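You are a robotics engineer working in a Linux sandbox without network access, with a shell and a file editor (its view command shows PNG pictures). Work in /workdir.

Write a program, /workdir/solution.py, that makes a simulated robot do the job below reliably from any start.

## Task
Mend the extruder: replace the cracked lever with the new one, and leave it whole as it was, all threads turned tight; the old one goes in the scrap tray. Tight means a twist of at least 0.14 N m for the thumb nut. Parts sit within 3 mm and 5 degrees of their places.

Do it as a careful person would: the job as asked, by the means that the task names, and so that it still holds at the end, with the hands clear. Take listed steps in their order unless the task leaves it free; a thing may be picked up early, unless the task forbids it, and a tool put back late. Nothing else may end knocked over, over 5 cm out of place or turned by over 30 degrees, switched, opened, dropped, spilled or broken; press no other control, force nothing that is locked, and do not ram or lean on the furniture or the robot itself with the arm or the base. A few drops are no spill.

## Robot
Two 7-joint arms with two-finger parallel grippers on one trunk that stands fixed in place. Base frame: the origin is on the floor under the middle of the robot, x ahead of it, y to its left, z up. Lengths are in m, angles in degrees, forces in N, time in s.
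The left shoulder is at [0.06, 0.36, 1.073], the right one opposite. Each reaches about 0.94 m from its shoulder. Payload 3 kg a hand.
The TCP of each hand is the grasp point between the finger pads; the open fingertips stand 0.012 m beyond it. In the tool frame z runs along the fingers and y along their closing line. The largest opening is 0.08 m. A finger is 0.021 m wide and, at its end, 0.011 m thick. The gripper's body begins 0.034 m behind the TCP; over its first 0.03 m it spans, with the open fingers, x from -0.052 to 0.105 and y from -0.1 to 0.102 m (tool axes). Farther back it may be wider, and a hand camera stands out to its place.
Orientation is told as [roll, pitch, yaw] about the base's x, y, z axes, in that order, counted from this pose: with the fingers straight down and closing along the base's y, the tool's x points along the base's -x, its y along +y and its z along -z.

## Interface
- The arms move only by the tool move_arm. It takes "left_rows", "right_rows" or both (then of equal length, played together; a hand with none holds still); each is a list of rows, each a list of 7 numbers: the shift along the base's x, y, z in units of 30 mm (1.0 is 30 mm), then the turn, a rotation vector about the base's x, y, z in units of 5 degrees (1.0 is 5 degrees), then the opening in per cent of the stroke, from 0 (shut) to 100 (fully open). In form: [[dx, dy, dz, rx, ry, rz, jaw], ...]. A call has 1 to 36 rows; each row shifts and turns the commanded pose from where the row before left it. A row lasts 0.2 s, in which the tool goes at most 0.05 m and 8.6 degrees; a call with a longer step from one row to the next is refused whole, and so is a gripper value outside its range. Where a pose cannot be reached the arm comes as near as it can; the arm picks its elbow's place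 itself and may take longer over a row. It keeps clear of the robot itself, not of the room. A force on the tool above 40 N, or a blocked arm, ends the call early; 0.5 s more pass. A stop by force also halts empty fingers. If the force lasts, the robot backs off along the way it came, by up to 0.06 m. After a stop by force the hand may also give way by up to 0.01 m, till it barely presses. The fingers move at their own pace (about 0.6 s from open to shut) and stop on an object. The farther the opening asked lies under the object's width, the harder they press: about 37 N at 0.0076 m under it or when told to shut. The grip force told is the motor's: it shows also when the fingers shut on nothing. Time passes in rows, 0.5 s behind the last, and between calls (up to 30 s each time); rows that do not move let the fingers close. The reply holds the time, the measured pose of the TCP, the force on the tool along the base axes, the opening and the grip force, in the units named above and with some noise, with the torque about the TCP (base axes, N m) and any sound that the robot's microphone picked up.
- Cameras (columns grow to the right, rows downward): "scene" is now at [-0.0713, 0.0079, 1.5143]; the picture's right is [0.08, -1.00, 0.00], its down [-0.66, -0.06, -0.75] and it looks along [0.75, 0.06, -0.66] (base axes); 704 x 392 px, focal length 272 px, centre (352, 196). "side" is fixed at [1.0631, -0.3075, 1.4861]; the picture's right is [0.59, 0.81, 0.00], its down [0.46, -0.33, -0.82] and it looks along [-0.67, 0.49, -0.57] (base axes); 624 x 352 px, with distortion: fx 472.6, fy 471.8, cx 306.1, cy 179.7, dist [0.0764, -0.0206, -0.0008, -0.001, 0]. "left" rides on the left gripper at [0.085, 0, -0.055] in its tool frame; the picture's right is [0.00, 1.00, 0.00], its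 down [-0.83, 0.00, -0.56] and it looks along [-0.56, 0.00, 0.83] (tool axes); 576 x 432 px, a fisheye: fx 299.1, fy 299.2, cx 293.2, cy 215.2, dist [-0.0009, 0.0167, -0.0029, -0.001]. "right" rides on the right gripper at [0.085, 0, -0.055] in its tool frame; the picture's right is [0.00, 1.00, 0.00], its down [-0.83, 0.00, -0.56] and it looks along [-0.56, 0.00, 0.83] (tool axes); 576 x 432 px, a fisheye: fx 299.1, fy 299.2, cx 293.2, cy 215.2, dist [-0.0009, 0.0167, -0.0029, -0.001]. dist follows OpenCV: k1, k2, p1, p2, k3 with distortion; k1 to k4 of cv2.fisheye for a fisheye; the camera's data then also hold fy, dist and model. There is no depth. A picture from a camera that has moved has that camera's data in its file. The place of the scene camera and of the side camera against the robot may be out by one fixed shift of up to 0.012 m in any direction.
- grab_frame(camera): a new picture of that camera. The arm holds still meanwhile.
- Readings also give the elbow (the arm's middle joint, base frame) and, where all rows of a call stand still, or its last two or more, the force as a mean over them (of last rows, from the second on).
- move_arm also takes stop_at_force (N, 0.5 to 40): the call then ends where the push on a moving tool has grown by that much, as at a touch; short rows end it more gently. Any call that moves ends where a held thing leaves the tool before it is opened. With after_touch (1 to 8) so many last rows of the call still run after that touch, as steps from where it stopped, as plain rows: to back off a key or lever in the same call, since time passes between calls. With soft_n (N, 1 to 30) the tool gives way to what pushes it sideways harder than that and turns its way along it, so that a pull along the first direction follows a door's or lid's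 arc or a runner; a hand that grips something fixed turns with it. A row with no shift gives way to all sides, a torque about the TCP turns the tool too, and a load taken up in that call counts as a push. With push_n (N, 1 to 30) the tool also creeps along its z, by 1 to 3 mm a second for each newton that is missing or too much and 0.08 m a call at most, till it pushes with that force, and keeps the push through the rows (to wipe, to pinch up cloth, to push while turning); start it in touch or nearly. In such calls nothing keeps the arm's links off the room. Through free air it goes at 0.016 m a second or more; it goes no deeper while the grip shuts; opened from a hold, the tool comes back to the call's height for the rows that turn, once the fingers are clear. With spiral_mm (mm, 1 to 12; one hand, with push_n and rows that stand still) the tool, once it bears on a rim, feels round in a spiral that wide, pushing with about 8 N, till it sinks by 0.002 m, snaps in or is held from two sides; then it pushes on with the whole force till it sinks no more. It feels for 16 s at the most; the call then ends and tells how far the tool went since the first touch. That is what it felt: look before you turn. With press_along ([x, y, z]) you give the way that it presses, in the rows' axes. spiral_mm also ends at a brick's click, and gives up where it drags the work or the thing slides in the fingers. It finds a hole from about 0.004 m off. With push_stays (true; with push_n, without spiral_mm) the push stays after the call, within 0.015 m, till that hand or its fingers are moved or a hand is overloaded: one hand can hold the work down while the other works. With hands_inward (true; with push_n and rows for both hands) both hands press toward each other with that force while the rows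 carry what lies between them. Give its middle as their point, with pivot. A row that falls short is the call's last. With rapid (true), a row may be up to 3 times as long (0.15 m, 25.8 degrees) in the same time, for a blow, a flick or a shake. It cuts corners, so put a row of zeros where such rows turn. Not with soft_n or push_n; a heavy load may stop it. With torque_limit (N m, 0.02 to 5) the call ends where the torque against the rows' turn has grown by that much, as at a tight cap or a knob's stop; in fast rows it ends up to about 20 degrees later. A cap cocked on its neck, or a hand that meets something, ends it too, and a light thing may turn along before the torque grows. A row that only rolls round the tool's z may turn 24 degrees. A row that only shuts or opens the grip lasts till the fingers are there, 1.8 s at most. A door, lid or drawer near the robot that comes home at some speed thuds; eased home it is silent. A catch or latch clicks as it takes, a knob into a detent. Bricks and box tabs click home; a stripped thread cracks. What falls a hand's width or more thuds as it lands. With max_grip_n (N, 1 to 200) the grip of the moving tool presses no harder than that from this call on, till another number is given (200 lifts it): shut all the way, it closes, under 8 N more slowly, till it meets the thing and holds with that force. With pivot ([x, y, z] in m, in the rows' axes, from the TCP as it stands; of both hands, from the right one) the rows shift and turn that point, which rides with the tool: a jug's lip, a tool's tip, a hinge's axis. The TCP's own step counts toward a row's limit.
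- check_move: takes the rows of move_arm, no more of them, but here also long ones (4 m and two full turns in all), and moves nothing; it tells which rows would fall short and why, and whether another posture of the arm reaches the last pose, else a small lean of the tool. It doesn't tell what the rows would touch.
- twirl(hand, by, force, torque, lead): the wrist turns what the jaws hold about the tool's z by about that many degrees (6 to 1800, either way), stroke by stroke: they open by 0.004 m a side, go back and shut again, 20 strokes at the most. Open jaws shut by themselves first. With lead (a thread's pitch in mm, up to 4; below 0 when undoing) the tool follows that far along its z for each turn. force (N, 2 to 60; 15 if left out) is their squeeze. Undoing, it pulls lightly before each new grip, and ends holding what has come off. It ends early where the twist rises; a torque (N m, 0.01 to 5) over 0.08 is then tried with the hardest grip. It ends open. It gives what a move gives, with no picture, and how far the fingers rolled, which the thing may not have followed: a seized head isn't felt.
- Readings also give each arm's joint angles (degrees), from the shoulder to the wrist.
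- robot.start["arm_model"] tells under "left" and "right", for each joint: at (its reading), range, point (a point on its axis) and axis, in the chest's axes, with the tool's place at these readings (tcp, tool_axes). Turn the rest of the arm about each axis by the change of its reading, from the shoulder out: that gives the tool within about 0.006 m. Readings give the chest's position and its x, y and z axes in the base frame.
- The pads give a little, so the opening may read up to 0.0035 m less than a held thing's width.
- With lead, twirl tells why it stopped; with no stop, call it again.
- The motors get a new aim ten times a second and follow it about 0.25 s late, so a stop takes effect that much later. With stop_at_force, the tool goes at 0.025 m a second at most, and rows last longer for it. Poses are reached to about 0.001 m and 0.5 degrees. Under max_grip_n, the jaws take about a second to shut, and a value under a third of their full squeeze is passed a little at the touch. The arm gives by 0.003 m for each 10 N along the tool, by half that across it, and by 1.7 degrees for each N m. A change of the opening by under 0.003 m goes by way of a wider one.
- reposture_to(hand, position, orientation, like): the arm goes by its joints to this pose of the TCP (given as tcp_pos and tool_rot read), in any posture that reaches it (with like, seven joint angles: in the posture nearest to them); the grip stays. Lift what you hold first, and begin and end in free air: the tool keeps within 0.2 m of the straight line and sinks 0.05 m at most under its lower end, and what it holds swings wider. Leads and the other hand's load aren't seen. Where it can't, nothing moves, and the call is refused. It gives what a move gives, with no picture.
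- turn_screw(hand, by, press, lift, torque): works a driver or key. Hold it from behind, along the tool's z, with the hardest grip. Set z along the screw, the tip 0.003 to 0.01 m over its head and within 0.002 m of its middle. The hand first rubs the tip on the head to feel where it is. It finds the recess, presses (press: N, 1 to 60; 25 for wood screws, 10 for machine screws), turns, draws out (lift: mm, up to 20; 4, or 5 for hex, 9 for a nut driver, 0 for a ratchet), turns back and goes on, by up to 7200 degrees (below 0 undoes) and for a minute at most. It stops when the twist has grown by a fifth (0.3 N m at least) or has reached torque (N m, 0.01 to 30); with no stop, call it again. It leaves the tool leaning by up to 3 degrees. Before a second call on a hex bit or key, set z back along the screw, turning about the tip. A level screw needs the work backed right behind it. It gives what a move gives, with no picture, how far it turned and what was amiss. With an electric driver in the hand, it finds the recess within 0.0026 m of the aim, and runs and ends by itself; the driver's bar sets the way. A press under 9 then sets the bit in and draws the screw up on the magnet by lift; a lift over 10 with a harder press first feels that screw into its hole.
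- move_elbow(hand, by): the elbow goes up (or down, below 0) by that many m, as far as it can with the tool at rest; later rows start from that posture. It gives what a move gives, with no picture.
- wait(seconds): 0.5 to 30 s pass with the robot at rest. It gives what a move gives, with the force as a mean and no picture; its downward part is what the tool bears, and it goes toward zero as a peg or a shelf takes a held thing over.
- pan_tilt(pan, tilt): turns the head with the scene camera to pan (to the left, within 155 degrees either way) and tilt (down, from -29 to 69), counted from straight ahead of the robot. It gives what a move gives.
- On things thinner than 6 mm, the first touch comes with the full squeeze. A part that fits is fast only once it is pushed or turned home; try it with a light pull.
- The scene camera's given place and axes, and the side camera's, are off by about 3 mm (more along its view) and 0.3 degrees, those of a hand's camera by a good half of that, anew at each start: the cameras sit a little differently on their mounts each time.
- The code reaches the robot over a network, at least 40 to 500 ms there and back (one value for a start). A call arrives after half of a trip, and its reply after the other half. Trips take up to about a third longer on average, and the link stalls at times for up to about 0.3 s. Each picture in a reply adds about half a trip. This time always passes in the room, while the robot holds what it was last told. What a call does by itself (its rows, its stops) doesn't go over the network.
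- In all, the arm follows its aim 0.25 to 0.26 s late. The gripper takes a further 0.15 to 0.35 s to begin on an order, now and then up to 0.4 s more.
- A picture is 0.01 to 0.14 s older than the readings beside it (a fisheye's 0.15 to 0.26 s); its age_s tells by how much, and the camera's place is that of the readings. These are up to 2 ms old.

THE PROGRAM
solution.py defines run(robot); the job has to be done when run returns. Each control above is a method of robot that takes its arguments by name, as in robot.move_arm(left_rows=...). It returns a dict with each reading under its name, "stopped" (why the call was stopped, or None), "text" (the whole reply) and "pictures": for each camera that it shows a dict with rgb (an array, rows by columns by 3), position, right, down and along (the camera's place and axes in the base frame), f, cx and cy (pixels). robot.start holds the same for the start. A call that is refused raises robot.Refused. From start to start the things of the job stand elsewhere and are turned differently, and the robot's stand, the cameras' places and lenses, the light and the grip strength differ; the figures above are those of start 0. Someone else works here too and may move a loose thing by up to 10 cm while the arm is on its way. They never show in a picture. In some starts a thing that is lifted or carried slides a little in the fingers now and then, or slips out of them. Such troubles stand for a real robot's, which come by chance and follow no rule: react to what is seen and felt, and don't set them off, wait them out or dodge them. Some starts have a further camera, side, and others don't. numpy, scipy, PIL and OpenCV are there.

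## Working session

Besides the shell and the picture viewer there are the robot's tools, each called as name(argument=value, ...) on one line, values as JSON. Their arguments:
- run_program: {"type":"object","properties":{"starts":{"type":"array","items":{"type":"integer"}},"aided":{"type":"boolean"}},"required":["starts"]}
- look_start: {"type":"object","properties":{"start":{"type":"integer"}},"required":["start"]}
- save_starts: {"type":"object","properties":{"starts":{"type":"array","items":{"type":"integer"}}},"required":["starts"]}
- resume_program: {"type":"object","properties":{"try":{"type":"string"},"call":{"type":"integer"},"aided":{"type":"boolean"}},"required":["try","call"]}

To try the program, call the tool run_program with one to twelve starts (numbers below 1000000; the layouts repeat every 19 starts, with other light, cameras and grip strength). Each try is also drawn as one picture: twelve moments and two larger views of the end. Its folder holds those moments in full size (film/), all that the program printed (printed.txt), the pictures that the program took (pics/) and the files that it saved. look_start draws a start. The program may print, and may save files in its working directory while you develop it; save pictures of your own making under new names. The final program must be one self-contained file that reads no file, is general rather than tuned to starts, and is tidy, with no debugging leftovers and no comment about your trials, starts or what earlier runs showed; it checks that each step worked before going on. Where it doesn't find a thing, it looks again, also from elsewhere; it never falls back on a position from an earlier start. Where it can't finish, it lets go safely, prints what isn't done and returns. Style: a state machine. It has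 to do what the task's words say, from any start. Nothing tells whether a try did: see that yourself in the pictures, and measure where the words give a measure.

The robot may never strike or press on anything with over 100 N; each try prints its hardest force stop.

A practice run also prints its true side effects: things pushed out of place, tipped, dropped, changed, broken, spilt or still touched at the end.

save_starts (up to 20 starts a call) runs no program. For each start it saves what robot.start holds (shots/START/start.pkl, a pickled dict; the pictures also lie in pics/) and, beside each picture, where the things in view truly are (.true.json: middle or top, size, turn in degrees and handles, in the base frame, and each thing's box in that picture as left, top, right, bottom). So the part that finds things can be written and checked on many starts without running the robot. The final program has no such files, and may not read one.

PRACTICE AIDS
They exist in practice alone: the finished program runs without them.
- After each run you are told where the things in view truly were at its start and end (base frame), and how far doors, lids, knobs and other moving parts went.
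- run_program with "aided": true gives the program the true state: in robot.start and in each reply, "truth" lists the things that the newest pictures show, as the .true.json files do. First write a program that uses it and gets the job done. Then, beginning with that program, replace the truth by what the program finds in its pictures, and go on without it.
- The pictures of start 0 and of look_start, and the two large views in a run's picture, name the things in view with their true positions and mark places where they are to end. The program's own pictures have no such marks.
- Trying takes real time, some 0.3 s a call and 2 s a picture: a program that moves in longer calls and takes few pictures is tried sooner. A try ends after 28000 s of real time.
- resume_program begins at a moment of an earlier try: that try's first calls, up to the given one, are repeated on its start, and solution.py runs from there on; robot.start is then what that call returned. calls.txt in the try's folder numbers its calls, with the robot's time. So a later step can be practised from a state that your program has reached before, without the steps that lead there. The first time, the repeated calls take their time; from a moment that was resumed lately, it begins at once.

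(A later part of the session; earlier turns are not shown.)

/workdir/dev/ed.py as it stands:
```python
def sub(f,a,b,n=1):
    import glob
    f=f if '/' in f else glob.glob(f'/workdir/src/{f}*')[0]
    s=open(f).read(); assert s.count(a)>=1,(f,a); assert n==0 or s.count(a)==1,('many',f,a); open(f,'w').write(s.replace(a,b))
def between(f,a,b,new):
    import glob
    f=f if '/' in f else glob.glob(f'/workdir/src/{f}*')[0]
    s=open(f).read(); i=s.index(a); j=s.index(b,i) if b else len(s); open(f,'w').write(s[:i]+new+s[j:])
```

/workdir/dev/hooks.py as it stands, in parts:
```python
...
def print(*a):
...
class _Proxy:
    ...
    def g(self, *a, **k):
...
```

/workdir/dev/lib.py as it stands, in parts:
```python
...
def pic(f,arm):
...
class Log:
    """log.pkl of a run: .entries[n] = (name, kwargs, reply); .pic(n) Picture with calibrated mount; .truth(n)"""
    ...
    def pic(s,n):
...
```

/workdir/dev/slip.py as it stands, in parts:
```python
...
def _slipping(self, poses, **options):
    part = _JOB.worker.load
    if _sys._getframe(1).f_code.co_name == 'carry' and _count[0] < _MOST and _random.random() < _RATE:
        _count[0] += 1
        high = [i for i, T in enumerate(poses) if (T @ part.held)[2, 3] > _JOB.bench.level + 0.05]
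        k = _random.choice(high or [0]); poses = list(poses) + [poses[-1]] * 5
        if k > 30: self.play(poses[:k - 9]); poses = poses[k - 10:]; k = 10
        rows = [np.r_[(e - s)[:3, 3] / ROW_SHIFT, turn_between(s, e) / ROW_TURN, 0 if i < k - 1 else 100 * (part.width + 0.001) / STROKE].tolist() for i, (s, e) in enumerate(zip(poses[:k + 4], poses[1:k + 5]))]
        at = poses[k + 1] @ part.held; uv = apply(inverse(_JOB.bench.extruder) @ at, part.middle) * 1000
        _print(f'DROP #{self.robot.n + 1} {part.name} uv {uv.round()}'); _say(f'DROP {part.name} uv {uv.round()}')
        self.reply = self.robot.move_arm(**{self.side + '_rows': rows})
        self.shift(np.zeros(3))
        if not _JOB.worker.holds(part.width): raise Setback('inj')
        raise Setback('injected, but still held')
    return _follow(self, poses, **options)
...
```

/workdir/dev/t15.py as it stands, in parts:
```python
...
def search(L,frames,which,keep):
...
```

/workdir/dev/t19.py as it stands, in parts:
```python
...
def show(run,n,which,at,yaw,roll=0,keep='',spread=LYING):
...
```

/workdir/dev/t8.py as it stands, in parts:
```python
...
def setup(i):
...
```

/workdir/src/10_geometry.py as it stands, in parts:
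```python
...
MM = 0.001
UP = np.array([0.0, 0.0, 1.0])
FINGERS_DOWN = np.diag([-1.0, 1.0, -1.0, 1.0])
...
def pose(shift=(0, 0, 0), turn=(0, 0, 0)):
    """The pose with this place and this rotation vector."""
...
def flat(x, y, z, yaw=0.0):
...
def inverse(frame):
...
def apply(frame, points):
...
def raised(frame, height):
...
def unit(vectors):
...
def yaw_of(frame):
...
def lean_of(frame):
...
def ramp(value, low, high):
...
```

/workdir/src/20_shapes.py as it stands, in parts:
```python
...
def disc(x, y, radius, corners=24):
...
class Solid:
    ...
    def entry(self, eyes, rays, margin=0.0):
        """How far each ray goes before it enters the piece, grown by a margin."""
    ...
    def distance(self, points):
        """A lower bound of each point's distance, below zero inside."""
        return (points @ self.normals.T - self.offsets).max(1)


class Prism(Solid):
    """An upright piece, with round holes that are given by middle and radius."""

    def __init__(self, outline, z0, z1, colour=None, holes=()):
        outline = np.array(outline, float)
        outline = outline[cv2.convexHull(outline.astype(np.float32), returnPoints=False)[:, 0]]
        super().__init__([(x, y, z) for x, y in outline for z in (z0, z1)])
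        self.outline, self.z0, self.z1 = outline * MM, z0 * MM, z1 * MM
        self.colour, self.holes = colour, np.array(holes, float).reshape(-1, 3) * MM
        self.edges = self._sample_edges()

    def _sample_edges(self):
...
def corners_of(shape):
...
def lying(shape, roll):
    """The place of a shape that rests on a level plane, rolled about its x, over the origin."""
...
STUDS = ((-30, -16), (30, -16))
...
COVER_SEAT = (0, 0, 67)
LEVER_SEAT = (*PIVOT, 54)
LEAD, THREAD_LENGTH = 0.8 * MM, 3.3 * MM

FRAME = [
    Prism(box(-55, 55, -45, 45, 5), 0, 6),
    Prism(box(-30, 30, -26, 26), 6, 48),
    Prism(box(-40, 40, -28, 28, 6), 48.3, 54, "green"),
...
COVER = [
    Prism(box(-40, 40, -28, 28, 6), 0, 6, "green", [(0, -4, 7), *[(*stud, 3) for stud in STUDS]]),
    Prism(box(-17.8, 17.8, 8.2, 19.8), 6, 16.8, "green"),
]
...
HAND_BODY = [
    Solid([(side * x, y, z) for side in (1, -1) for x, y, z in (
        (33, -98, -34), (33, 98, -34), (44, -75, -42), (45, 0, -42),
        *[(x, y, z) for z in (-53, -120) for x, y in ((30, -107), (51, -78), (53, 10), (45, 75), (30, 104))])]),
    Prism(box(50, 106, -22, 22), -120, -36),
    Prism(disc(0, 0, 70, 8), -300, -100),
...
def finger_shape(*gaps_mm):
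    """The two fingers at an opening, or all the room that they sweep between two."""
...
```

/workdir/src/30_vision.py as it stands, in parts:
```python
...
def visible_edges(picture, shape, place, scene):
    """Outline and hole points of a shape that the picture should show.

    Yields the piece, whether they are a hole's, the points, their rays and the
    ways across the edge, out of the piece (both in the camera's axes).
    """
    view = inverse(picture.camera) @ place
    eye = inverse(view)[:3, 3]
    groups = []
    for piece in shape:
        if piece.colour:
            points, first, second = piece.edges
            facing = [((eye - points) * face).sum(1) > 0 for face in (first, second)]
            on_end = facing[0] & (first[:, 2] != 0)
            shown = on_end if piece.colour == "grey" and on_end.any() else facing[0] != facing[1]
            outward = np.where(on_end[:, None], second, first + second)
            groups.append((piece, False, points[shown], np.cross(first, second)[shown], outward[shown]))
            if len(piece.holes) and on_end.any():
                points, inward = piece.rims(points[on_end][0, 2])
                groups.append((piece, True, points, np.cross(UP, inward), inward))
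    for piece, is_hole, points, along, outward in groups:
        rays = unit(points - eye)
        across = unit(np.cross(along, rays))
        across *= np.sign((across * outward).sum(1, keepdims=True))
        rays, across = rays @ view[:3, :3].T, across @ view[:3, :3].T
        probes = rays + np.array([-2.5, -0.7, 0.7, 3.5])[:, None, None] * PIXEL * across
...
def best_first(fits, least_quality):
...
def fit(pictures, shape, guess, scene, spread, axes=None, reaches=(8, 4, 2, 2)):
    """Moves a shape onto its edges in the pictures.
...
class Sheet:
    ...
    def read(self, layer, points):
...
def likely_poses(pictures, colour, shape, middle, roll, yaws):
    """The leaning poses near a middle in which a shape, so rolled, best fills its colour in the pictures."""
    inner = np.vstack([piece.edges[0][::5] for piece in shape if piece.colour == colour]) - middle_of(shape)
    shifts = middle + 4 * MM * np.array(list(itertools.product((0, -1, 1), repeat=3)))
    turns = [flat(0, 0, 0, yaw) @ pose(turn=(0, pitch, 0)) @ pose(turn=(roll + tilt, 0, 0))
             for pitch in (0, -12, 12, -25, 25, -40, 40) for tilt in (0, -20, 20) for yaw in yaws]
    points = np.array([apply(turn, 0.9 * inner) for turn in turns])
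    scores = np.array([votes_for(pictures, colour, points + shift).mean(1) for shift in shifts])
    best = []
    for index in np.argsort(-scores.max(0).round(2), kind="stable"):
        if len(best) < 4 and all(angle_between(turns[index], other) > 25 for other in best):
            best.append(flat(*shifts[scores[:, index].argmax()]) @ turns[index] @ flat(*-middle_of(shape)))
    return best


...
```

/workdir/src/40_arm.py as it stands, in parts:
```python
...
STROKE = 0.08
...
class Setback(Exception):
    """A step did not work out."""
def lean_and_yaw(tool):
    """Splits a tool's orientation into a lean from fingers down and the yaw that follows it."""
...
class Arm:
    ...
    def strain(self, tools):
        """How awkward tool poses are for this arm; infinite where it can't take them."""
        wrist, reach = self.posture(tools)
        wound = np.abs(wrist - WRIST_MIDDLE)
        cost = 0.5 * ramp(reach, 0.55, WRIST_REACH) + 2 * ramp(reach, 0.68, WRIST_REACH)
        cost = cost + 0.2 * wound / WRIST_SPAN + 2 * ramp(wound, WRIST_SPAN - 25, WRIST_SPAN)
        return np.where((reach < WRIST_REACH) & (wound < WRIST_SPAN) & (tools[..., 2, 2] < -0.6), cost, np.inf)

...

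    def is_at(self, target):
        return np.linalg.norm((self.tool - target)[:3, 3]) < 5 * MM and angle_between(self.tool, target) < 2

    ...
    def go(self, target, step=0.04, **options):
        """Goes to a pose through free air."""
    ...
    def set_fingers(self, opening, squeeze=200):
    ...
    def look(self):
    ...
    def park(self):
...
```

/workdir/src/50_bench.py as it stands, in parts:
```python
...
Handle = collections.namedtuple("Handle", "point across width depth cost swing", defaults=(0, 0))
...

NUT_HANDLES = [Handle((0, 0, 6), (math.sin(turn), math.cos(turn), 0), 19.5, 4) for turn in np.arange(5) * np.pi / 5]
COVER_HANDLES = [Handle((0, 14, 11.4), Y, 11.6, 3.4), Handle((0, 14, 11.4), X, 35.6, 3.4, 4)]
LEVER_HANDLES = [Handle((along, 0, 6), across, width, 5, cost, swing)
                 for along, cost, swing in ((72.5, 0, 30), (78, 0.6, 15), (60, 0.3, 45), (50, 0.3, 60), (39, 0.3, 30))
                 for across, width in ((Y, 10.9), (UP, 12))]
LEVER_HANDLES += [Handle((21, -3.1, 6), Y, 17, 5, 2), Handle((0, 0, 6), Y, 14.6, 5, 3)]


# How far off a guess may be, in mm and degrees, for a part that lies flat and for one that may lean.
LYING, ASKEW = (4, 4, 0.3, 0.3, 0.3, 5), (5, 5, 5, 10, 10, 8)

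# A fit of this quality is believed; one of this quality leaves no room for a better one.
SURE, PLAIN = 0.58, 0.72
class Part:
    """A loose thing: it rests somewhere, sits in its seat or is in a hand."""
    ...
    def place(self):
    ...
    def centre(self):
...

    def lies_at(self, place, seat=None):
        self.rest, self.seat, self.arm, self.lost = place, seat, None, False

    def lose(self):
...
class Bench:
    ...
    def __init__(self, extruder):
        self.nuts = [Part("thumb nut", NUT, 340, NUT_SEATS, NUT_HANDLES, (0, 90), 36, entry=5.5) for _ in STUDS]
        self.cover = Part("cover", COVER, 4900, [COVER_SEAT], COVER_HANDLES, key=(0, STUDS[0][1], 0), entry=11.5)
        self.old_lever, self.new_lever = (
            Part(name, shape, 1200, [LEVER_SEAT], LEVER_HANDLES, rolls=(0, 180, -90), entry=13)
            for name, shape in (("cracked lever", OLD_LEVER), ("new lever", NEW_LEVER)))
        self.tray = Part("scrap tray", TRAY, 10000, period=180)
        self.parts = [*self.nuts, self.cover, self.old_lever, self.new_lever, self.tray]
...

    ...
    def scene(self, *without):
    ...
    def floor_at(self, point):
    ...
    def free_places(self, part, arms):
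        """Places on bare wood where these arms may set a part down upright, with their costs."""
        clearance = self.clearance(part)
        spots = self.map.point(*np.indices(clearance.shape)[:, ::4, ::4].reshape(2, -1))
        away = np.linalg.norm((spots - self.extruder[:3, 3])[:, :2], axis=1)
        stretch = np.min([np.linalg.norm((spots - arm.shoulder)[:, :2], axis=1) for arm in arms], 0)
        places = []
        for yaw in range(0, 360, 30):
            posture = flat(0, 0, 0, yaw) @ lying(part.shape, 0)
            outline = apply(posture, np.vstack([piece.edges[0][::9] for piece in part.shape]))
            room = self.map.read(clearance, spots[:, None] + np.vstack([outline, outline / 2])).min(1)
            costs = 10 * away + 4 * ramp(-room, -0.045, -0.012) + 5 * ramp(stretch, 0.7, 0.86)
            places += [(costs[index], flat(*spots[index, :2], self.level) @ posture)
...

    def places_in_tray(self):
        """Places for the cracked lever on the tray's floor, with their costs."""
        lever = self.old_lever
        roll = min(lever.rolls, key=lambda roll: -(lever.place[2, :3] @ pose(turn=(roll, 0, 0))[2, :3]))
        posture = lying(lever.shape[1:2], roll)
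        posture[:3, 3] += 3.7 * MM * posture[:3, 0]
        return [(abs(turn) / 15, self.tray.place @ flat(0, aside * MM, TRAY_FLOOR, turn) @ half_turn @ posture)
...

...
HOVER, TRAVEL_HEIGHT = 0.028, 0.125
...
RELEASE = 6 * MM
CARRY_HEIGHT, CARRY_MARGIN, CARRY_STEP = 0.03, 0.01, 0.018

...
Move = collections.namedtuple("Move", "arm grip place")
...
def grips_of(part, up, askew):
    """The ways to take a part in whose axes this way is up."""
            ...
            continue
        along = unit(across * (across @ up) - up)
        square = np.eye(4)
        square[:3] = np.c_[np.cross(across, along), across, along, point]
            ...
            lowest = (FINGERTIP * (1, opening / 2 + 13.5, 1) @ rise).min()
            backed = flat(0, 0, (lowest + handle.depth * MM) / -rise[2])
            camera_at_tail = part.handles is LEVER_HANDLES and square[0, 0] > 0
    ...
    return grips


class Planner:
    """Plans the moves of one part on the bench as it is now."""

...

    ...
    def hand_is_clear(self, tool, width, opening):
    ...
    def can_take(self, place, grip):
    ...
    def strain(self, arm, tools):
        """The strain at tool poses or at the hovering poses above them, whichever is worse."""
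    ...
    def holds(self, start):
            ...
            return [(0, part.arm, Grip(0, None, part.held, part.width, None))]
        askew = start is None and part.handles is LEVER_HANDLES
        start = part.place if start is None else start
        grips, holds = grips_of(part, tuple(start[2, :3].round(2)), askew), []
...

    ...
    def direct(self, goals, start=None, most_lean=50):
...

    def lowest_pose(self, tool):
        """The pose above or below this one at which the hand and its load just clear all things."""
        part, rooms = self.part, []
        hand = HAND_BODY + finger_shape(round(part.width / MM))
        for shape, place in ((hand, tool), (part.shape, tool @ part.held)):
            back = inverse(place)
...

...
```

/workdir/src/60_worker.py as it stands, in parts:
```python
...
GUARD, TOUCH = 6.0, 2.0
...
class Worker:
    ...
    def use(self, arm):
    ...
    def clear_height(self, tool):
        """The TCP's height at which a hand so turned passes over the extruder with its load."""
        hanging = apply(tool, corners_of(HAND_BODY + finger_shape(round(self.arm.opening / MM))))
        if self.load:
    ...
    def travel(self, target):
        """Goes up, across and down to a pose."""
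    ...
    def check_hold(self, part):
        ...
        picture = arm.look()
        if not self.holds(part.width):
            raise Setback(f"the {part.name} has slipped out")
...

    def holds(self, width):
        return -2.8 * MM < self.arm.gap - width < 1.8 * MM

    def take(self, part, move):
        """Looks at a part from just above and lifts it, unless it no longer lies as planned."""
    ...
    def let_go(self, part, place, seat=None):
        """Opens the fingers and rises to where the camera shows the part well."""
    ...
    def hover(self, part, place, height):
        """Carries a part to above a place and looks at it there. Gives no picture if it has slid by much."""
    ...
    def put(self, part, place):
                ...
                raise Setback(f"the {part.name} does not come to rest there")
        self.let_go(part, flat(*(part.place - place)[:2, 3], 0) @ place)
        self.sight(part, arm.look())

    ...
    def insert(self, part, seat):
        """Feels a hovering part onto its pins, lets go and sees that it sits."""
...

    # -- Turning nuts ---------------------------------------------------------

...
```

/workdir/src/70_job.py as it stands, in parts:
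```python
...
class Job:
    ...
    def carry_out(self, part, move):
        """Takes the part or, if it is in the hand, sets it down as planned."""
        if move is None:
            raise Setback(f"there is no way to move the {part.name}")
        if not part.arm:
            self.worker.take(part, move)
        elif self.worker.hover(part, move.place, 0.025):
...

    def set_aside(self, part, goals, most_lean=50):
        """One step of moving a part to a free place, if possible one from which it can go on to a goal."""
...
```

View /workdir/v/a.png

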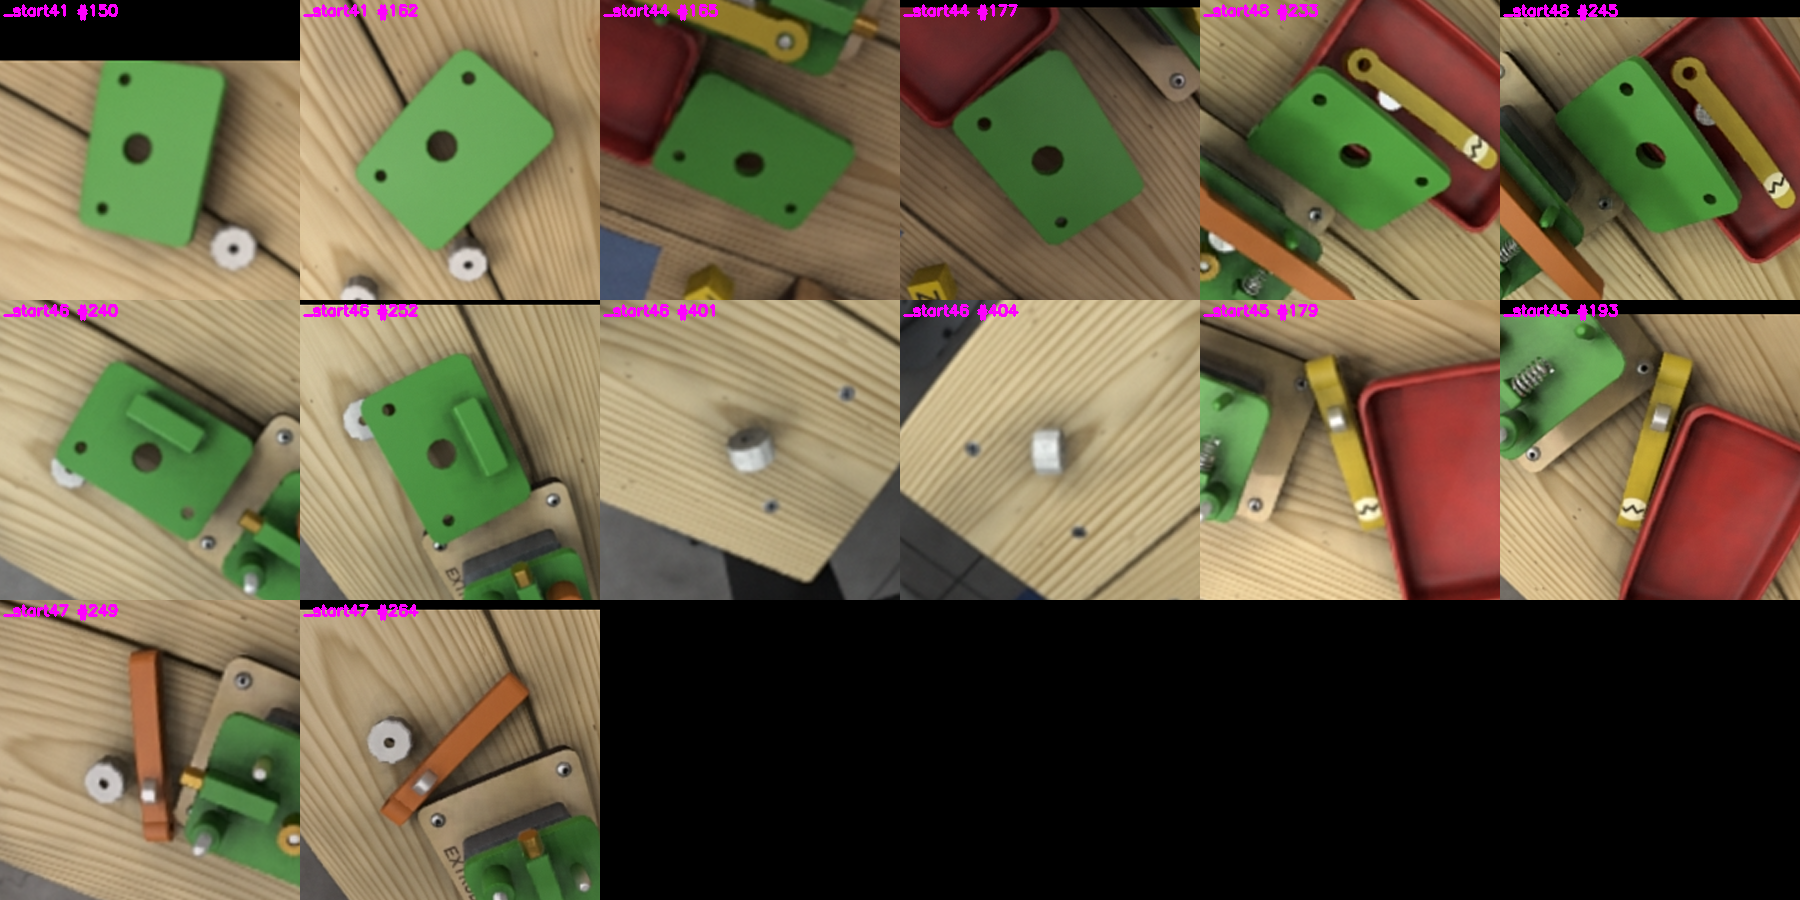

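```bash
cd /workdir && cp -r src src_bak_ctx5a && python3 - <<'EOF'
exec(open('dev/ed.py').read())
sub('20','''    """An upright piece, with round holes that are given by middle and radius."""

    def __init__(self, outline, z0, z1, colour=None, holes=()):''','''    """An upright piece. Round holes are given by middle and radius; a rib shows by its shaded walls."""

    def __init__(self, outline, z0, z1, colour=None, holes=(), is_rib=False):''')
sub('20','''        self.colour, self.holes = colour, np.array(holes, float).reshape(-1, 3) * MM
''','''        self.colour, self.holes, self.is_rib = colour, np.array(holes, float).reshape(-1, 3) * MM, is_rib
''')
sub('20','6, 16.8, "green"),','6, 16.8, "green", is_rib=True),')
sub('30','''    """Outline and hole points of a shape that the picture should show.

    Yields the piece, whether they are a hole's, the points, their rays and the
    ways across the edge, out of the piece (both in the camera's axes).
    """''','''    """The points on a shape's edges that the picture should show.

    Yields the piece, whether they lie within its outline, the points, their rays
    and the ways across the edge, off the piece's face (both in the camera's axes).
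    """''')
sub('30','''            shown = on_end if piece.colour == "grey" and on_end.any() else facing[0] != facing[1]
            outward = np.where(on_end[:, None], second, first + second)
            groups.append((piece, False, points[shown], np.cross(first, second)[shown], outward[shown]))
''','''            end_shines = piece.colour == "grey" and on_end.any() and abs(place[2, 2]) > 0.5
            edges = points, np.cross(first, second), np.where(on_end[:, None], second, first + second)
            groups.append((piece, False, *np.array(edges)[:, on_end if end_shines else facing[0] != facing[1]]))
            if piece.is_rib:
                groups.append((piece, True, *np.array(edges)[:, on_end & facing[1] & (first[:, 2] > 0)]))
''')
sub('30','is_hole','is_inner',0)
sub('30','''    for piece, is_inner, points, along, outward in groups:
''','''    for piece, is_inner, points, along, outward in filter(lambda group: len(group[2]), groups):
''')
sub('50','''        self.cover = Part("cover", COVER, 4900, [COVER_SEAT], COVER_HANDLES, key=(0, STUDS[0][1], 0), entry=11.5)''',
'''        self.cover = Part("cover", COVER, 4900, [COVER_SEAT], COVER_HANDLES, (0, 180 - COVER_TIPS),
                          key=(0, STUDS[0][1], 0), entry=11.5)''')
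sub('20','''LEAD, THREAD_LENGTH = 0.8 * MM, 3.3 * MM
''','''LEAD, THREAD_LENGTH = 0.8 * MM, 3.3 * MM

# Upside down, the cover lies on its rib and one edge, tipped by this angle.
COVER_TIPS = 16.6
''')
EOF
cat > dev/t25.py <<'EOF'
import sys; sys.path.insert(0,'dev')
from lib import *
from t15 import search
for run,fr,which,keep,c in (('019_start41',[150,153,156,159,162],'cover','o',(.741,.109,.906,-22,163)),('019_start44',[165,168,171,174,177],'cover','o',(.681,-.105,.913,-147,170)),('019_start48',[233,236,239,242,245],'cover','',(.725,-.02,.919,-133,148)),('019_start46',[240,243,246,249,252],'cover','',(.725,.154,.919,-133,16)),('019_start46',[401,404,407],'nut','c',(.524,.015,.91,93,90)),('019_start45',[179,182,185,189,193],'old','',(.584,.059,.913,174,90)),('019_start47',[249,252,255,259,264],'new','',(.67,.111,.908,-22,90))):
    if sys.argv[1:] and which not in sys.argv[1:]: continue
    L=Log(run); print(run,which,'TRUE',c); b,part,ps,S=search(L,fr[:3],which,keep)
    if fr[3:] and S:
        close=[L.pic(n) for n in fr[3:]]; pt=apply(S[0],part.middle); near=[s for s in S if np.linalg.norm(apply(s,part.middle)-pt)<.02]
        for sp in (LYING,ASKEW):
            for f in best_first([fit(close,part.shape,g,b.scene(part),sp) for g in near],0.4)[:3]: print('    close',sp is ASKEW,(apply(f.place,part.middle)*1000).round(1),'yaw %.0f lean %.0f q %.2f e %.1f'%(yaw_of(f.place),lean_of(f.place),f.quality,f.evidence))
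EOF
python3 dev/t25.py
```

```text
019_start41 cover TRUE (0.741, 0.109, 0.906, -22, 163)
lumps [array([-167.,   34.,   25.])] 0.5
6.9s
   [740.9 107.8 905.6] yaw -22 lean 163 q 0.93 e 4.2
   [740.9 107.8 905.6] yaw -22 lean 163 q 0.92 e 4.2
   [740.9 107.8 905.6] yaw -22 lean 163 q 0.92 e 4.2
   [742.6 108.2 908.6] yaw 158 lean 0 q 0.72 e 2.8
    close False [740.8 108.3 905.7] yaw -22 lean 163 q 0.97 e 3.1
    close False [740.8 108.3 905.7] yaw -22 lean 163 q 0.97 e 3.1
    close False [740.8 108.3 905.7] yaw -22 lean 163 q 0.97 e 3.1
    close True [740.8 108.3 905.9] yaw -22 lean 163 q 0.97 e 3.1
    close True [740.8 108.3 905.9] yaw -22 lean 163 q 0.97 e 3.1
    close True [740.8 108.3 905.9] yaw -22 lean 163 q 0.97 e 3.1
019_start44 cover TRUE (0.681, -0.105, 0.913, -147, 170)
lumps [array([-29.,  90.,  27.])] 0.8
14.8s
   [ 681.3 -104.1  912. ] yaw -147 lean 170 q 0.96 e 4.6
   [ 681.3 -104.1  912. ] yaw -147 lean 170 q 0.97 e 4.6
   [ 681.3 -104.   912.1] yaw -147 lean 171 q 0.96 e 4.6
   [ 682.1 -102.4  922.6] yaw 33 lean 10 q 0.83 e 3.8
    close False [ 681.1 -104.1  912.3] yaw -147 lean 170 q 0.95 e 3.0
    close False [ 681.1 -104.1  912.4] yaw -147 lean 171 q 0.95 e 3.0
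    close False [ 681.1 -104.1  912.3] yaw -147 lean 170 q 0.95 e 3.0
    close True [ 681.1 -104.2  912.7] yaw -147 lean 170 q 0.95 e 3.0
    close True [ 681.1 -104.1  912.7] yaw -147 lean 170 q 0.95 e 3.0
    close True [ 681.1 -104.2  912.7] yaw -147 lean 170 q 0.95 e 3.0
019_start48 cover TRUE (0.725, -0.02, 0.919, -133, 148)
lumps [array([30., 64., 32.])] 0.4
12.3s
   [721.  -17.  927.7] yaw 47 lean 32 q 0.83 e 4.1
   [721.  -17.  927.8] yaw 47 lean 31 q 0.83 e 4.1
   [725.4 -20.6 918.6] yaw 47 lean 148 q 0.53 e 0.3
   [725.4 -20.5 918.6] yaw 47 lean 148 q 0.53 e 0.3
    close False [720.9 -16.8 927.8] yaw 47 lean 32 q 0.64 e 1.5
    close False [720.9 -16.8 927.8] yaw 47 lean 31 q 0.63 e 1.4
    close False [725.4 -20.4 918.6] yaw 47 lean 148 q 0.54 e 0.2
    close True [721.  -16.8 927.9] yaw 47 lean 32 q 0.64 e 1.5
    close True [721.  -16.8 927.9] yaw 47 lean 32 q 0.64 e 1.5
    close True [725.4 -20.4 918.9] yaw 47 lean 148 q 0.53 e 0.2
019_start46 cover TRUE (0.725, 0.154, 0.919, -133, 16)
lumps [array([-86., -11.,  26.])] 0.3
9.6s
   [725.2 153.6 918.7] yaw -133 lean 16 q 0.94 e 5.8
   [725.2 153.6 918.7] yaw -133 lean 16 q 0.94 e 5.8
   [725.2 153.7 918.7] yaw -133 lean 16 q 0.94 e 5.9
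   [725.2 153.6 918.8] yaw -133 lean 16 q 0.94 e 5.8
    close False [725.3 153.7 918.9] yaw -133 lean 16 q 0.94 e 3.5
    close False [725.3 153.7 918.9] yaw -133 lean 16 q 0.94 e 3.5
    close False [725.3 153.7 918.9] yaw -133 lean 16 q 0.94 e 3.5
    close True [725.3 153.8 919.1] yaw -133 lean 15 q 0.95 e 3.5
    close True [725.3 153.8 919.1] yaw -133 lean 15 q 0.95 e 3.5
    close True [725.3 153.8 919.1] yaw -133 lean 15 q 0.95 e 3.5
019_start46 nut TRUE (0.524, 0.015, 0.91, 93, 90)
lumps [array([149., -53.,  14.]), array([-32., -17.,  80.]), array([232.,  15.,  90.]), array([217.,  15.,  78.]), array([225., -10.,  44.]), array([174., -79.,  83.]), array([155., -62.,  97.]), array([174.,  14.,  87.])] 1.5
4.2s
   [675.8 116.  978.9] yaw -134 lean 0 q 0.94 e 3.1
   [524.2  14.7 909.4] yaw 90 lean 90 q 0.80 e 1.7
   [524.1  14.7 909.4] yaw 91 lean 90 q 0.79 e 1.7
   [524.1  14.7 909.4] yaw 94 lean 90 q 0.79 e 1.7
019_start45 old TRUE (0.584, 0.059, 0.913, 174, 90)
lumps [array([68., 18., 17.])] 0.3
16.9s
   [584.   59.7 913.7] yaw 174 lean 96 q 0.63 e 1.8
   [584.   59.7 913.7] yaw 174 lean 96 q 0.65 e 2.0
   [583.9  59.7 913.7] yaw 174 lean 96 q 0.64 e 1.9
   [584.9  59.6 914.2] yaw 174 lean 96 q 0.64 e 1.9
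    close False [584.2  58.9 909.6] yaw 174 lean 90 q 0.66 e 1.4
    close False [583.8  59.  909.6] yaw 174 lean 90 q 0.66 e 1.4
    close False [585.5  58.8 909.6] yaw 174 lean 90 q 0.63 e 1.1
    close True [583.7  59.2 912.6] yaw 174 lean 90 q 0.73 e 1.9
    close True [583.7  59.2 912.6] yaw 174 lean 90 q 0.72 e 1.9
    close True [583.6  59.2 912.7] yaw 174 lean 90 q 0.72 e 1.9
019_start47 new TRUE (0.67, 0.111, 0.908, -22, 90)
lumps [array([-71., -15.,  13.])] 0.3
4.5s
   [669.6 111.3 909.4] yaw -23 lean 90 q 0.82 e 4.3
   [669.6 111.3 909.4] yaw -23 lean 90 q 0.83 e 4.4
   [669.6 111.4 909.6] yaw 158 lean 90 q 0.58 e 1.1
   [669.6 111.4 909.6] yaw 158 lean 90 q 0.58 e 1.0
    close False [669.4 111.1 909.5] yaw -22 lean 90 q 0.77 e 2.3
    close False [669.4 111.1 909.5] yaw -22 lean 90 q 0.76 e 2.3
    close False [669.4 111.1 909.6] yaw 158 lean 90 q 0.58 e 0.7
    close True [669.6 111.  909.7] yaw -22 lean 90 q 0.77 e 2.3
    close True [669.6 111.  909.7] yaw -22 lean 90 q 0.76 e 2.2
    close True [669.6 111.  909.7] yaw 158 lean 90 q 0.59 e 0.8
```

```bash
cd /workdir && python3 - <<'EOF'
exec(open('dev/ed.py').read())
sub('30','for tilt in (0, -20, 20) for yaw','for tilt in (0, -20, 20, -40, 40) for yaw')
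# shapes
sub('20','''        return (points @ self.normals.T - self.offsets).max(1)
''','''        return (points @ self.normals.T - self.offsets).max(1)

    def room_to(self, other, offset):
        """A lower bound of the distance to another piece, whose pose in this one's axes is given."""
        return max((apply(frame, second.corners) @ first.normals.T - first.offsets).min(0).max()
                   for first, second, frame in ((self, other, offset), (other, self, inverse(offset))))
''')
# arm
sub('40','(tools[..., 2, 2] < -0.6)','(tools[..., 2, 2] < -0.35)')
sub('40','''    def is_at(self, target):''','''    def holds(self, width):
        return -2.8 * MM < self.gap - width < 1.8 * MM

    def is_at(self, target):''')
between('60','    def holds(self, width):','    def take(self','')
s=open('src/60_worker.py').read()
s=s.replace('self.holds(','arm.holds(')
open('src/60_worker.py','w').write(s)
sub('60','''        if not arm.holds(part.width):
            raise Setback(f"the {part.name} has slipped out")
        return height''','''        if not self.arm.holds(part.width):
            raise Setback(f"the {part.name} has slipped out")
        return height''')
sub('70','worker.holds(','worker.arm.holds(',0)
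# handles
between('50','NUT_HANDLES = ','LEVER_HANDLES = ','''NUT_HANDLES = [Handle((0, 0, 6), (math.sin(turn), math.cos(turn), 0), 19.5, 4) for turn in np.arange(5) * np.pi / 5]
NUT_HANDLES += [Handle((0, 0, 6), X, 19.5, 8, 3)]
COVER_HANDLES = [Handle((0, 14, 11.4), Y, 11.6, 3.4), Handle((0, 14, 11.4), X, 35.6, 3.4, 4)]
COVER_HANDLES += [Handle((along, 0, 3), apply(pose(turn=(COVER_TIPS, 0, 0)), Y), 55.4, 10, 8 + abs(along) / 25)
                  for along in (0, -22, 22)]
''')
sub('50','''        along = unit(across * (across @ up) - up)
''','''        depth = min(handle.depth * MM, ((point - corners_of(part.shape)) @ up).max() - 0.5 * MM)
        along = unit(across * (across @ up) - up)
''')
sub('50','(lowest + handle.depth * MM)','(lowest + depth)')
sub('50','''        askew = start is None and part.handles is LEVER_HANDLES
''','''        askew = start is None
''')
# parts
sub('50','''    def lies_at(self, place, seat=None):''','''    def roll_at(self, place):
        """The roll into which the part would settle from a place."""
        return max(self.rolls, key=lambda roll: place[2, :3] @ pose(turn=(roll, 0, 0))[2, :3])

    def lies_at(self, place, seat=None):''')
sub('50','''        roll = min(lever.rolls, key=lambda roll: -(lever.place[2, :3] @ pose(turn=(roll, 0, 0))[2, :3]))
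        posture = lying(lever.shape[1:2], roll)
''','''        posture = lying(lever.shape[1:2], lever.roll_at(lever.place))
''')
sub('50','''        """Places on bare wood where these arms may set a part down upright, with their costs."""
        clearance = self.clearance(part)
''','''        """Places on bare wood where these arms may set a part down upright, with their costs.

        A nut that lay on its side is set down on its rim, from where it tips upright.
        """
        clearance = self.clearance(part)
        roll = NUT_TIPPING if part in self.nuts and part.roll_at(part.place) else 0
''')
sub('50','posture = flat(0, 0, 0, yaw) @ lying(part.shape, 0)','posture = flat(0, 0, 0, yaw) @ lying(part.shape, roll)')
sub('50','''

# How far off a guess''','''
NUT_TIPPING = 35

# How far off a guess''')
EOF
grep -n "roll_at\|NUT_TIPPING" src/*
```

```text
src/50_bench.py:22:NUT_TIPPING = 35
src/50_bench.py:55:    def roll_at(self, place):
src/50_bench.py:175:        roll = NUT_TIPPING if part in self.nuts and part.roll_at(part.place) else 0
src/50_bench.py:193:        posture = lying(lever.shape[1:2], lever.roll_at(lever.place))
```

```bash
cd /workdir && python3 - <<'EOF'
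exec(open('dev/ed.py').read())
sub('50','''        A nut that lay on its side is set down on its rim, from where it tips upright.
        """
        clearance = self.clearance(part)
        roll = NUT_TIPPING if part in self.nuts and part.roll_at(part.place) else 0
''','''        A nut may also be set down on its rim, from where it tips upright.
        """
        clearance = self.clearance(part)
''')
sub('50','''        for yaw in range(0, 360, 30):
            posture = flat(0, 0, 0, yaw) @ lying(part.shape, roll)''','''        for yaw, roll in itertools.product(range(0, 360, 30), (0, NUT_TIPPING) if part in self.nuts else (0,)):
            posture = flat(0, 0, 0, yaw) @ lying(part.shape, roll)''')
sub('50','+ 5 * ramp(stretch, 0.7, 0.86)','+ 5 * ramp(stretch, 0.7, 0.86) + roll / 5')
sub('60','''        self.let_go(part, flat(*(part.place - place)[:2, 3], 0) @ place)
''','''        floor = flat(*part.centre[:2], self.bench.floor_at(part.centre), yaw_of(place))
        self.let_go(part, floor @ lying(part.shape, part.roll_at(place)))
''')
sub('50','''CARRY_HEIGHT, CARRY_MARGIN''','''MEETING_HEIGHT, DRAG = 0.09, 0.03
CARRY_HEIGHT, CARRY_MARGIN''')
sub('50','''class Planner:''','''def hand_shape(*gaps):
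    return HAND_BODY + finger_shape(*[round(gap / MM) for gap in gaps])


def can_share(first, second):
    """True if two hands can have these grips on one part at once, each leaning no more than it can."""
    offset = first.held @ second.tool
    pairs = itertools.product(*[hand_shape(grip.width, grip.width + 2 * RELEASE) for grip in (first, second)])
    return -0.55 < offset[2, 2] < 0.3 and all(own.room_to(other, offset) > 6 * MM for own, other in pairs)


class Planner:''')
sub('50','''        hand = HAND_BODY + finger_shape(round(part.width / MM))
        for shape, place in ((hand, tool), (part.shape, tool @ part.held)):''','''        for shape, place in ((hand_shape(part.width), tool), (part.shape, tool @ part.held)):''')
sub('60','corners_of(HAND_BODY + finger_shape(round(self.arm.opening / MM)))','corners_of(hand_shape(self.arm.opening))')
sub('50','''    def lowest_pose(self, tool):''','''    def hand_over(self, arms):
        """The moves of two arms by which one passes the part to the other, which can set it down upright."""
        part = self.part
        seconds = [grip for grip in sorted(grips_of(part, tuple(UP), False), key=lambda grip: grip.cost)
                   if apply(grip.tool, corners_of(HAND_BODY))[:, 2].min() > 6 * MM]
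        spots = np.array([place[:3, 3] for _, place in self.bench.free_places(part, arms)[::40]])
        for _, giver, first in self.holds(None) if len(spots) else ():
            if first.tool is None or self.can_take(part.place, first):
                taker = next(arm for arm in arms if arm is not giver)
                for second in filter(functools.partial(can_share, first), seconds):
                    place = self.meeting_place(spots, giver, inverse(first.held), taker, second.tool)
                    if place is not None:
                        return Move(giver, first, place), Move(taker, second, place)
        return None

    def meeting_place(self, spots, giver, first, taker, second):
        """The part's place over one of the spots at which two hands, so set in its axes, meet most easily."""
        across, up = unit(first[:3, 2] - second[:3, 2]), -unit(first[:3, 2] + second[:3, 2])
        level = inverse(np.r_[np.c_[across, np.cross(up, across), up, first[:3, 3]], [[0, 0, 0, 1]]])
        hanging = min(apply(level @ tool, corners_of(HAND_BODY))[:, 2].min() for tool in (first, second))
        places = np.array([flat(x, y, self.bench.level + MEETING_HEIGHT - hanging, yaw - 90 * giver.sense) @ level
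                           for x, y, _ in spots for yaw in (0, -20, 20)])
        strains = giver.strain(places @ first) + taker.strain(places @ second)
        return places[strains.argmin()] if strains.min() < 1.5 else None

    def drag(self):
        """An arm, a pose with the shut fingertips on the part, and the shift that draws it into the open."""
        part, options = self.part, []
        clearance, back = self.bench.clearance(part), inverse(part.place)
        outline = apply(part.place, np.vstack([piece.edges[0][::5] for piece in part.shape]))
        for way, aside in itertools.product(np.c_[disc(0, 0, 1, 12), np.zeros(12)], (0, 0.004, 0.008, 0.016)):
            above = part.centre + aside * way + UP
            top = above - UP * min(piece.entry(apply(back, above), -back[None, :3, 2], 4 * MM)[0] for piece in part.shape)
            room = self.bench.map.read(clearance, outline + np.array([[way], [2 * way]]) * DRAG).mean()
            for yaw, pitch in itertools.product(range(0, 360, 30), (0, 25)) if np.isfinite(top).all() else ():
                tool = flat(*top, yaw) @ FINGERS_DOWN @ pose(turn=(0, pitch, 0)) @ flat(0.0105 * (pitch > 0), 0, -0.012)
                options += [(cost / 4 + arm.strain(tool) + 100 * (aside - room) + pitch / 25, arm, tool, DRAG * way)
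                            for arm, cost in self.arms.items()]
        for cost, arm, tool, shift in sorted(options, key=lambda option: option[0]):
            poses = raised(tool, -4 * MM), flat(*shift) @ tool
            if cost < np.inf and all(self.hand_is_clear(stage, 0, 0) for stage in poses):
                return arm, tool, shift
        return None

    def lowest_pose(self, tool):''')
sub('60','''    # -- Turning nuts ---''','''    # -- Righting what has fallen badly ---------------------------------------

    def hand_over(self, part, take):
        """Passes a hovering part to the other hand."""
        giver, taker, grip = self.arm, take.arm, take.grip
        try:
            taker.opening = grip.opening
            taker.go(part.place @ grip.tool @ flat(0, 0, -HOVER))
            pictures = [giver.look(), taker.look()]
            found = fit(pictures, part.shape, part.place, [(each.fingers, each.tool) for each in pictures], ASKEW)
            target = (found.place if found.quality > SURE else part.place) @ grip.tool
            taker.go(target @ flat(0, 0, -HOVER))
            taker.go(target, step=0.005, stop_at_force=GUARD)
            taker.set_fingers(0)
            if not taker.holds(grip.width):
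                raise Setback(f"the fingers missed the {part.name}")
            self.arm, part.arm, part.held, part.width = taker, taker, grip.held, grip.width
        finally:
            idle = giver if self.arm is taker else taker
            idle.set_fingers(min(idle.gap + 2 * RELEASE, STROKE))
            idle.shift(-2 * HOVER * idle.tool[:3, 2])
            idle.park()

    def drag(self, part, arm, tool, shift):
        """Draws a part along under the shut fingertips and sees where it has got to."""
        self.use(arm)
        arm.opening = 0
        self.travel(raised(tool, 0.008))
        arm.shift(-0.02 * UP, step=1.5 * MM, stop_at_force=TOUCH)
        arm.shift(shift, step=0.003, push_n=4)
        arm.shift(HOVER * UP)
        part.lies_at(flat(*shift) @ part.place)
        part.lose()

    # -- Turning nuts ---''')
sub('70','''        if move is None:
            raise Setback(f"there is no way to move the {part.name}")
        if not part.arm:
''','''        if move is None:
            self.right(part)
        elif not part.arm:
''')
sub('70','''    def set_aside(self, part, goals, most_lean=50):''','''    def right(self, part):
        """One step for a part that lies the wrong way up or too close to something for the fingers."""
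        worker, planner = self.worker, self.planner(part)
        give, take = planner.hand_over(worker.arms) or (None, None)
        drag = None if give or part.arm or part.seat else planner.drag()
        if drag:
            worker.drag(part, *drag)
        elif not give:
            raise Setback(f"there is no way to move the {part.name}")
        elif not part.arm:
            worker.use(take.arm)
            worker.take(part, give)
        elif worker.hover(part, give.place, 0):
            worker.hand_over(part, take)

    def set_aside(self, part, goals, most_lean=50):''')
EOF
cat > dev/t26.py <<'EOF'
# offline plans for badly fallen parts
import sys; sys.argv=sys.argv[:1]
exec(open('dev/t8.py').read().split("if __name__")[0])
def gs(g): T=inverse(g.held); return f'{(T[:3,3]*1000).round()} z{T[:3,2].round(2)} x{T[:3,0].round(1)}'
def case(i,which,c,yaw,roll,others=()):
    b,arms=setup(i); part=dict(nut=b.nuts[0],cover=b.cover,old=b.old_lever,new=b.new_lever)[which]
    for q in (*b.nuts,b.cover,b.old_lever): q.lose()
    part.lies_at(flat(*c,yaw)@pose(turn=(roll,0,0))@flat(*-part.middle))
    P=Planner(b,part,{a:0 for a in arms}); t=time.time(); print(i,which,roll)
    goals=b.places_in_tray() if which=='old' else b.free_places(part,arms)
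    cost,m=P.direct(goals); print('  direct',m and (round(cost,1),m.arm.side,gs(m.grip),lean_of(m.place).__round__()),'%.1fs'%(time.time()-t)); t=time.time()
    if m: return
    h=P.hand_over(arms); print('  hand over %.1fs'%(time.time()-t)); t=time.time()
    for m in h or (): T=m.place@inverse(m.grip.held); print('     ',m.arm.side,gs(m.grip),'at',T[:3,3],'z',T[:3,2].round(2),np.round(m.arm.posture(T),2))
    if not h:
        d=P.drag(); print('  drag %.1fs'%(time.time()-t),d and (d[0].side,d[1][:3,3],lean_and_yaw(d[1]),d[2]))
case(3,'cover',(.741,.109,.9057),-22,163.4); case(6,'cover',(.681,-.105,.9125),-147,170); case(10,'cover',(.725,-.02,.919),-133,212); case(9,'cover',(.802,.029,.9057),-133,163.4)
case(8,'nut',(.524,.015,.9094),93,90); case(7,'old',(.584,.059,.9127),174,-90); case(9,'new',(.67,.111,.9095),-22,-90); case(9,'new',(.60,.12,.906),70,180)
EOF
python3 dev/t26.py
```

```text
3 cover 163.4
  direct None 0.8s
  hand over 0.4s
      left [-8. 14. -8.] z[0.37 0.   0.93] x[ 0.9  0.  -0.4] at [0.679 0.129 1.064] z [ 0.   -0.86 -0.52] [-87.28   0.55]
      right [-21.  -8.  29.] z[ 0.62  0.23 -0.76] x[ 0.8 -0.2  0.6] at [0.665 0.088 1.076] z [-0.    0.86 -0.52] [-75.47   0.6 ]
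6 cover 170
  direct None 0.5s
  hand over 0.4s
      right [-6. 14. -5.] z[0.37 0.   0.93] x[ 0.9  0.  -0.4] at [0.679 0.074 1.064] z [ 0.    0.86 -0.52] [-108.48    0.6 ]
      left [-21.  -8.  29.] z[ 0.62  0.23 -0.76] x[ 0.8 -0.2  0.6] at [0.693 0.112 1.078] z [-0.   -0.86 -0.52] [-118.84    0.57]
10 cover 212
  direct None 0.3s
  hand over 0.4s
  drag 0.9s ('right', array([ 0.725, -0.02 ,  0.946]), (array([0., 0., 0.]), 90.0), array([-0.03,  0.  ,  0.  ]))
9 cover 163.4
  direct None 0.5s
  hand over 0.5s
      left [ 2.  1. -2.] z[-0.37 -0.26  0.89] x[-0.9  0.1 -0.4] at [0.699 0.164 1.064] z [-0.   -0.87 -0.5 ] [-103.86    0.57]
      right [21. -8. 29.] z[-0.62  0.23 -0.76] x[-0.8 -0.2  0.6] at [0.699 0.129 1.078] z [-0.    0.87 -0.5 ] [-92.65   0.64]
8 nut 90
  direct (np.float64(13.4), 'left', '[ 0.  8. 10.] z[ 0.   -0.87 -0.5 ] x[ 0.   0.5 -0.9]', 35) 1.2s
7 old -90
  direct None 6.0s
  hand over 5.7s
  drag 1.1s ('left', array([0.586, 0.063, 0.935]), (array([-0., 25.,  0.]), -120.00000000000004), array([-0.026,  0.015,  0.   ]))
9 new -90
  direct None 3.5s
  hand over 0.7s
      left [ 77. -10.   6.] z[-0.37  0.93  0.  ] x[-0.9 -0.4  0. ] at [ 0.561 -0.03   1.046] z [ 0.26 -0.71 -0.66] [-178.75    0.45]
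      right [17. -3. 16.] z[ 0.37  0.   -0.93] x[-0.9  0.  -0.4] at [ 0.618 -0.052  1.048] z [-0.26  0.71 -0.66] [-175.52    0.56]
9 new 180
  direct None 4.8s
  hand over 0.5s
      left [77.  0. -4.] z[-0.37  0.    0.93] x[0.9 0.  0.4] at [0.651 0.169 1.095] z [-0.3  -0.81 -0.5 ] [66.46  0.59]
      right [48.  0. 17.] z[-0.62  0.   -0.79] x[-0.8  0.   0.6] at [0.645 0.153 1.064] z [ 0.3   0.81 -0.5 ] [-76.7    0.58]/workdir/src/50_bench.py:370: RuntimeWarning: invalid value encountered in multiply
  top = above - UP * min(piece.entry(apply(back, above), -back[None, :3, 2], 4 * MM)[0] for piece in part.shape)
```

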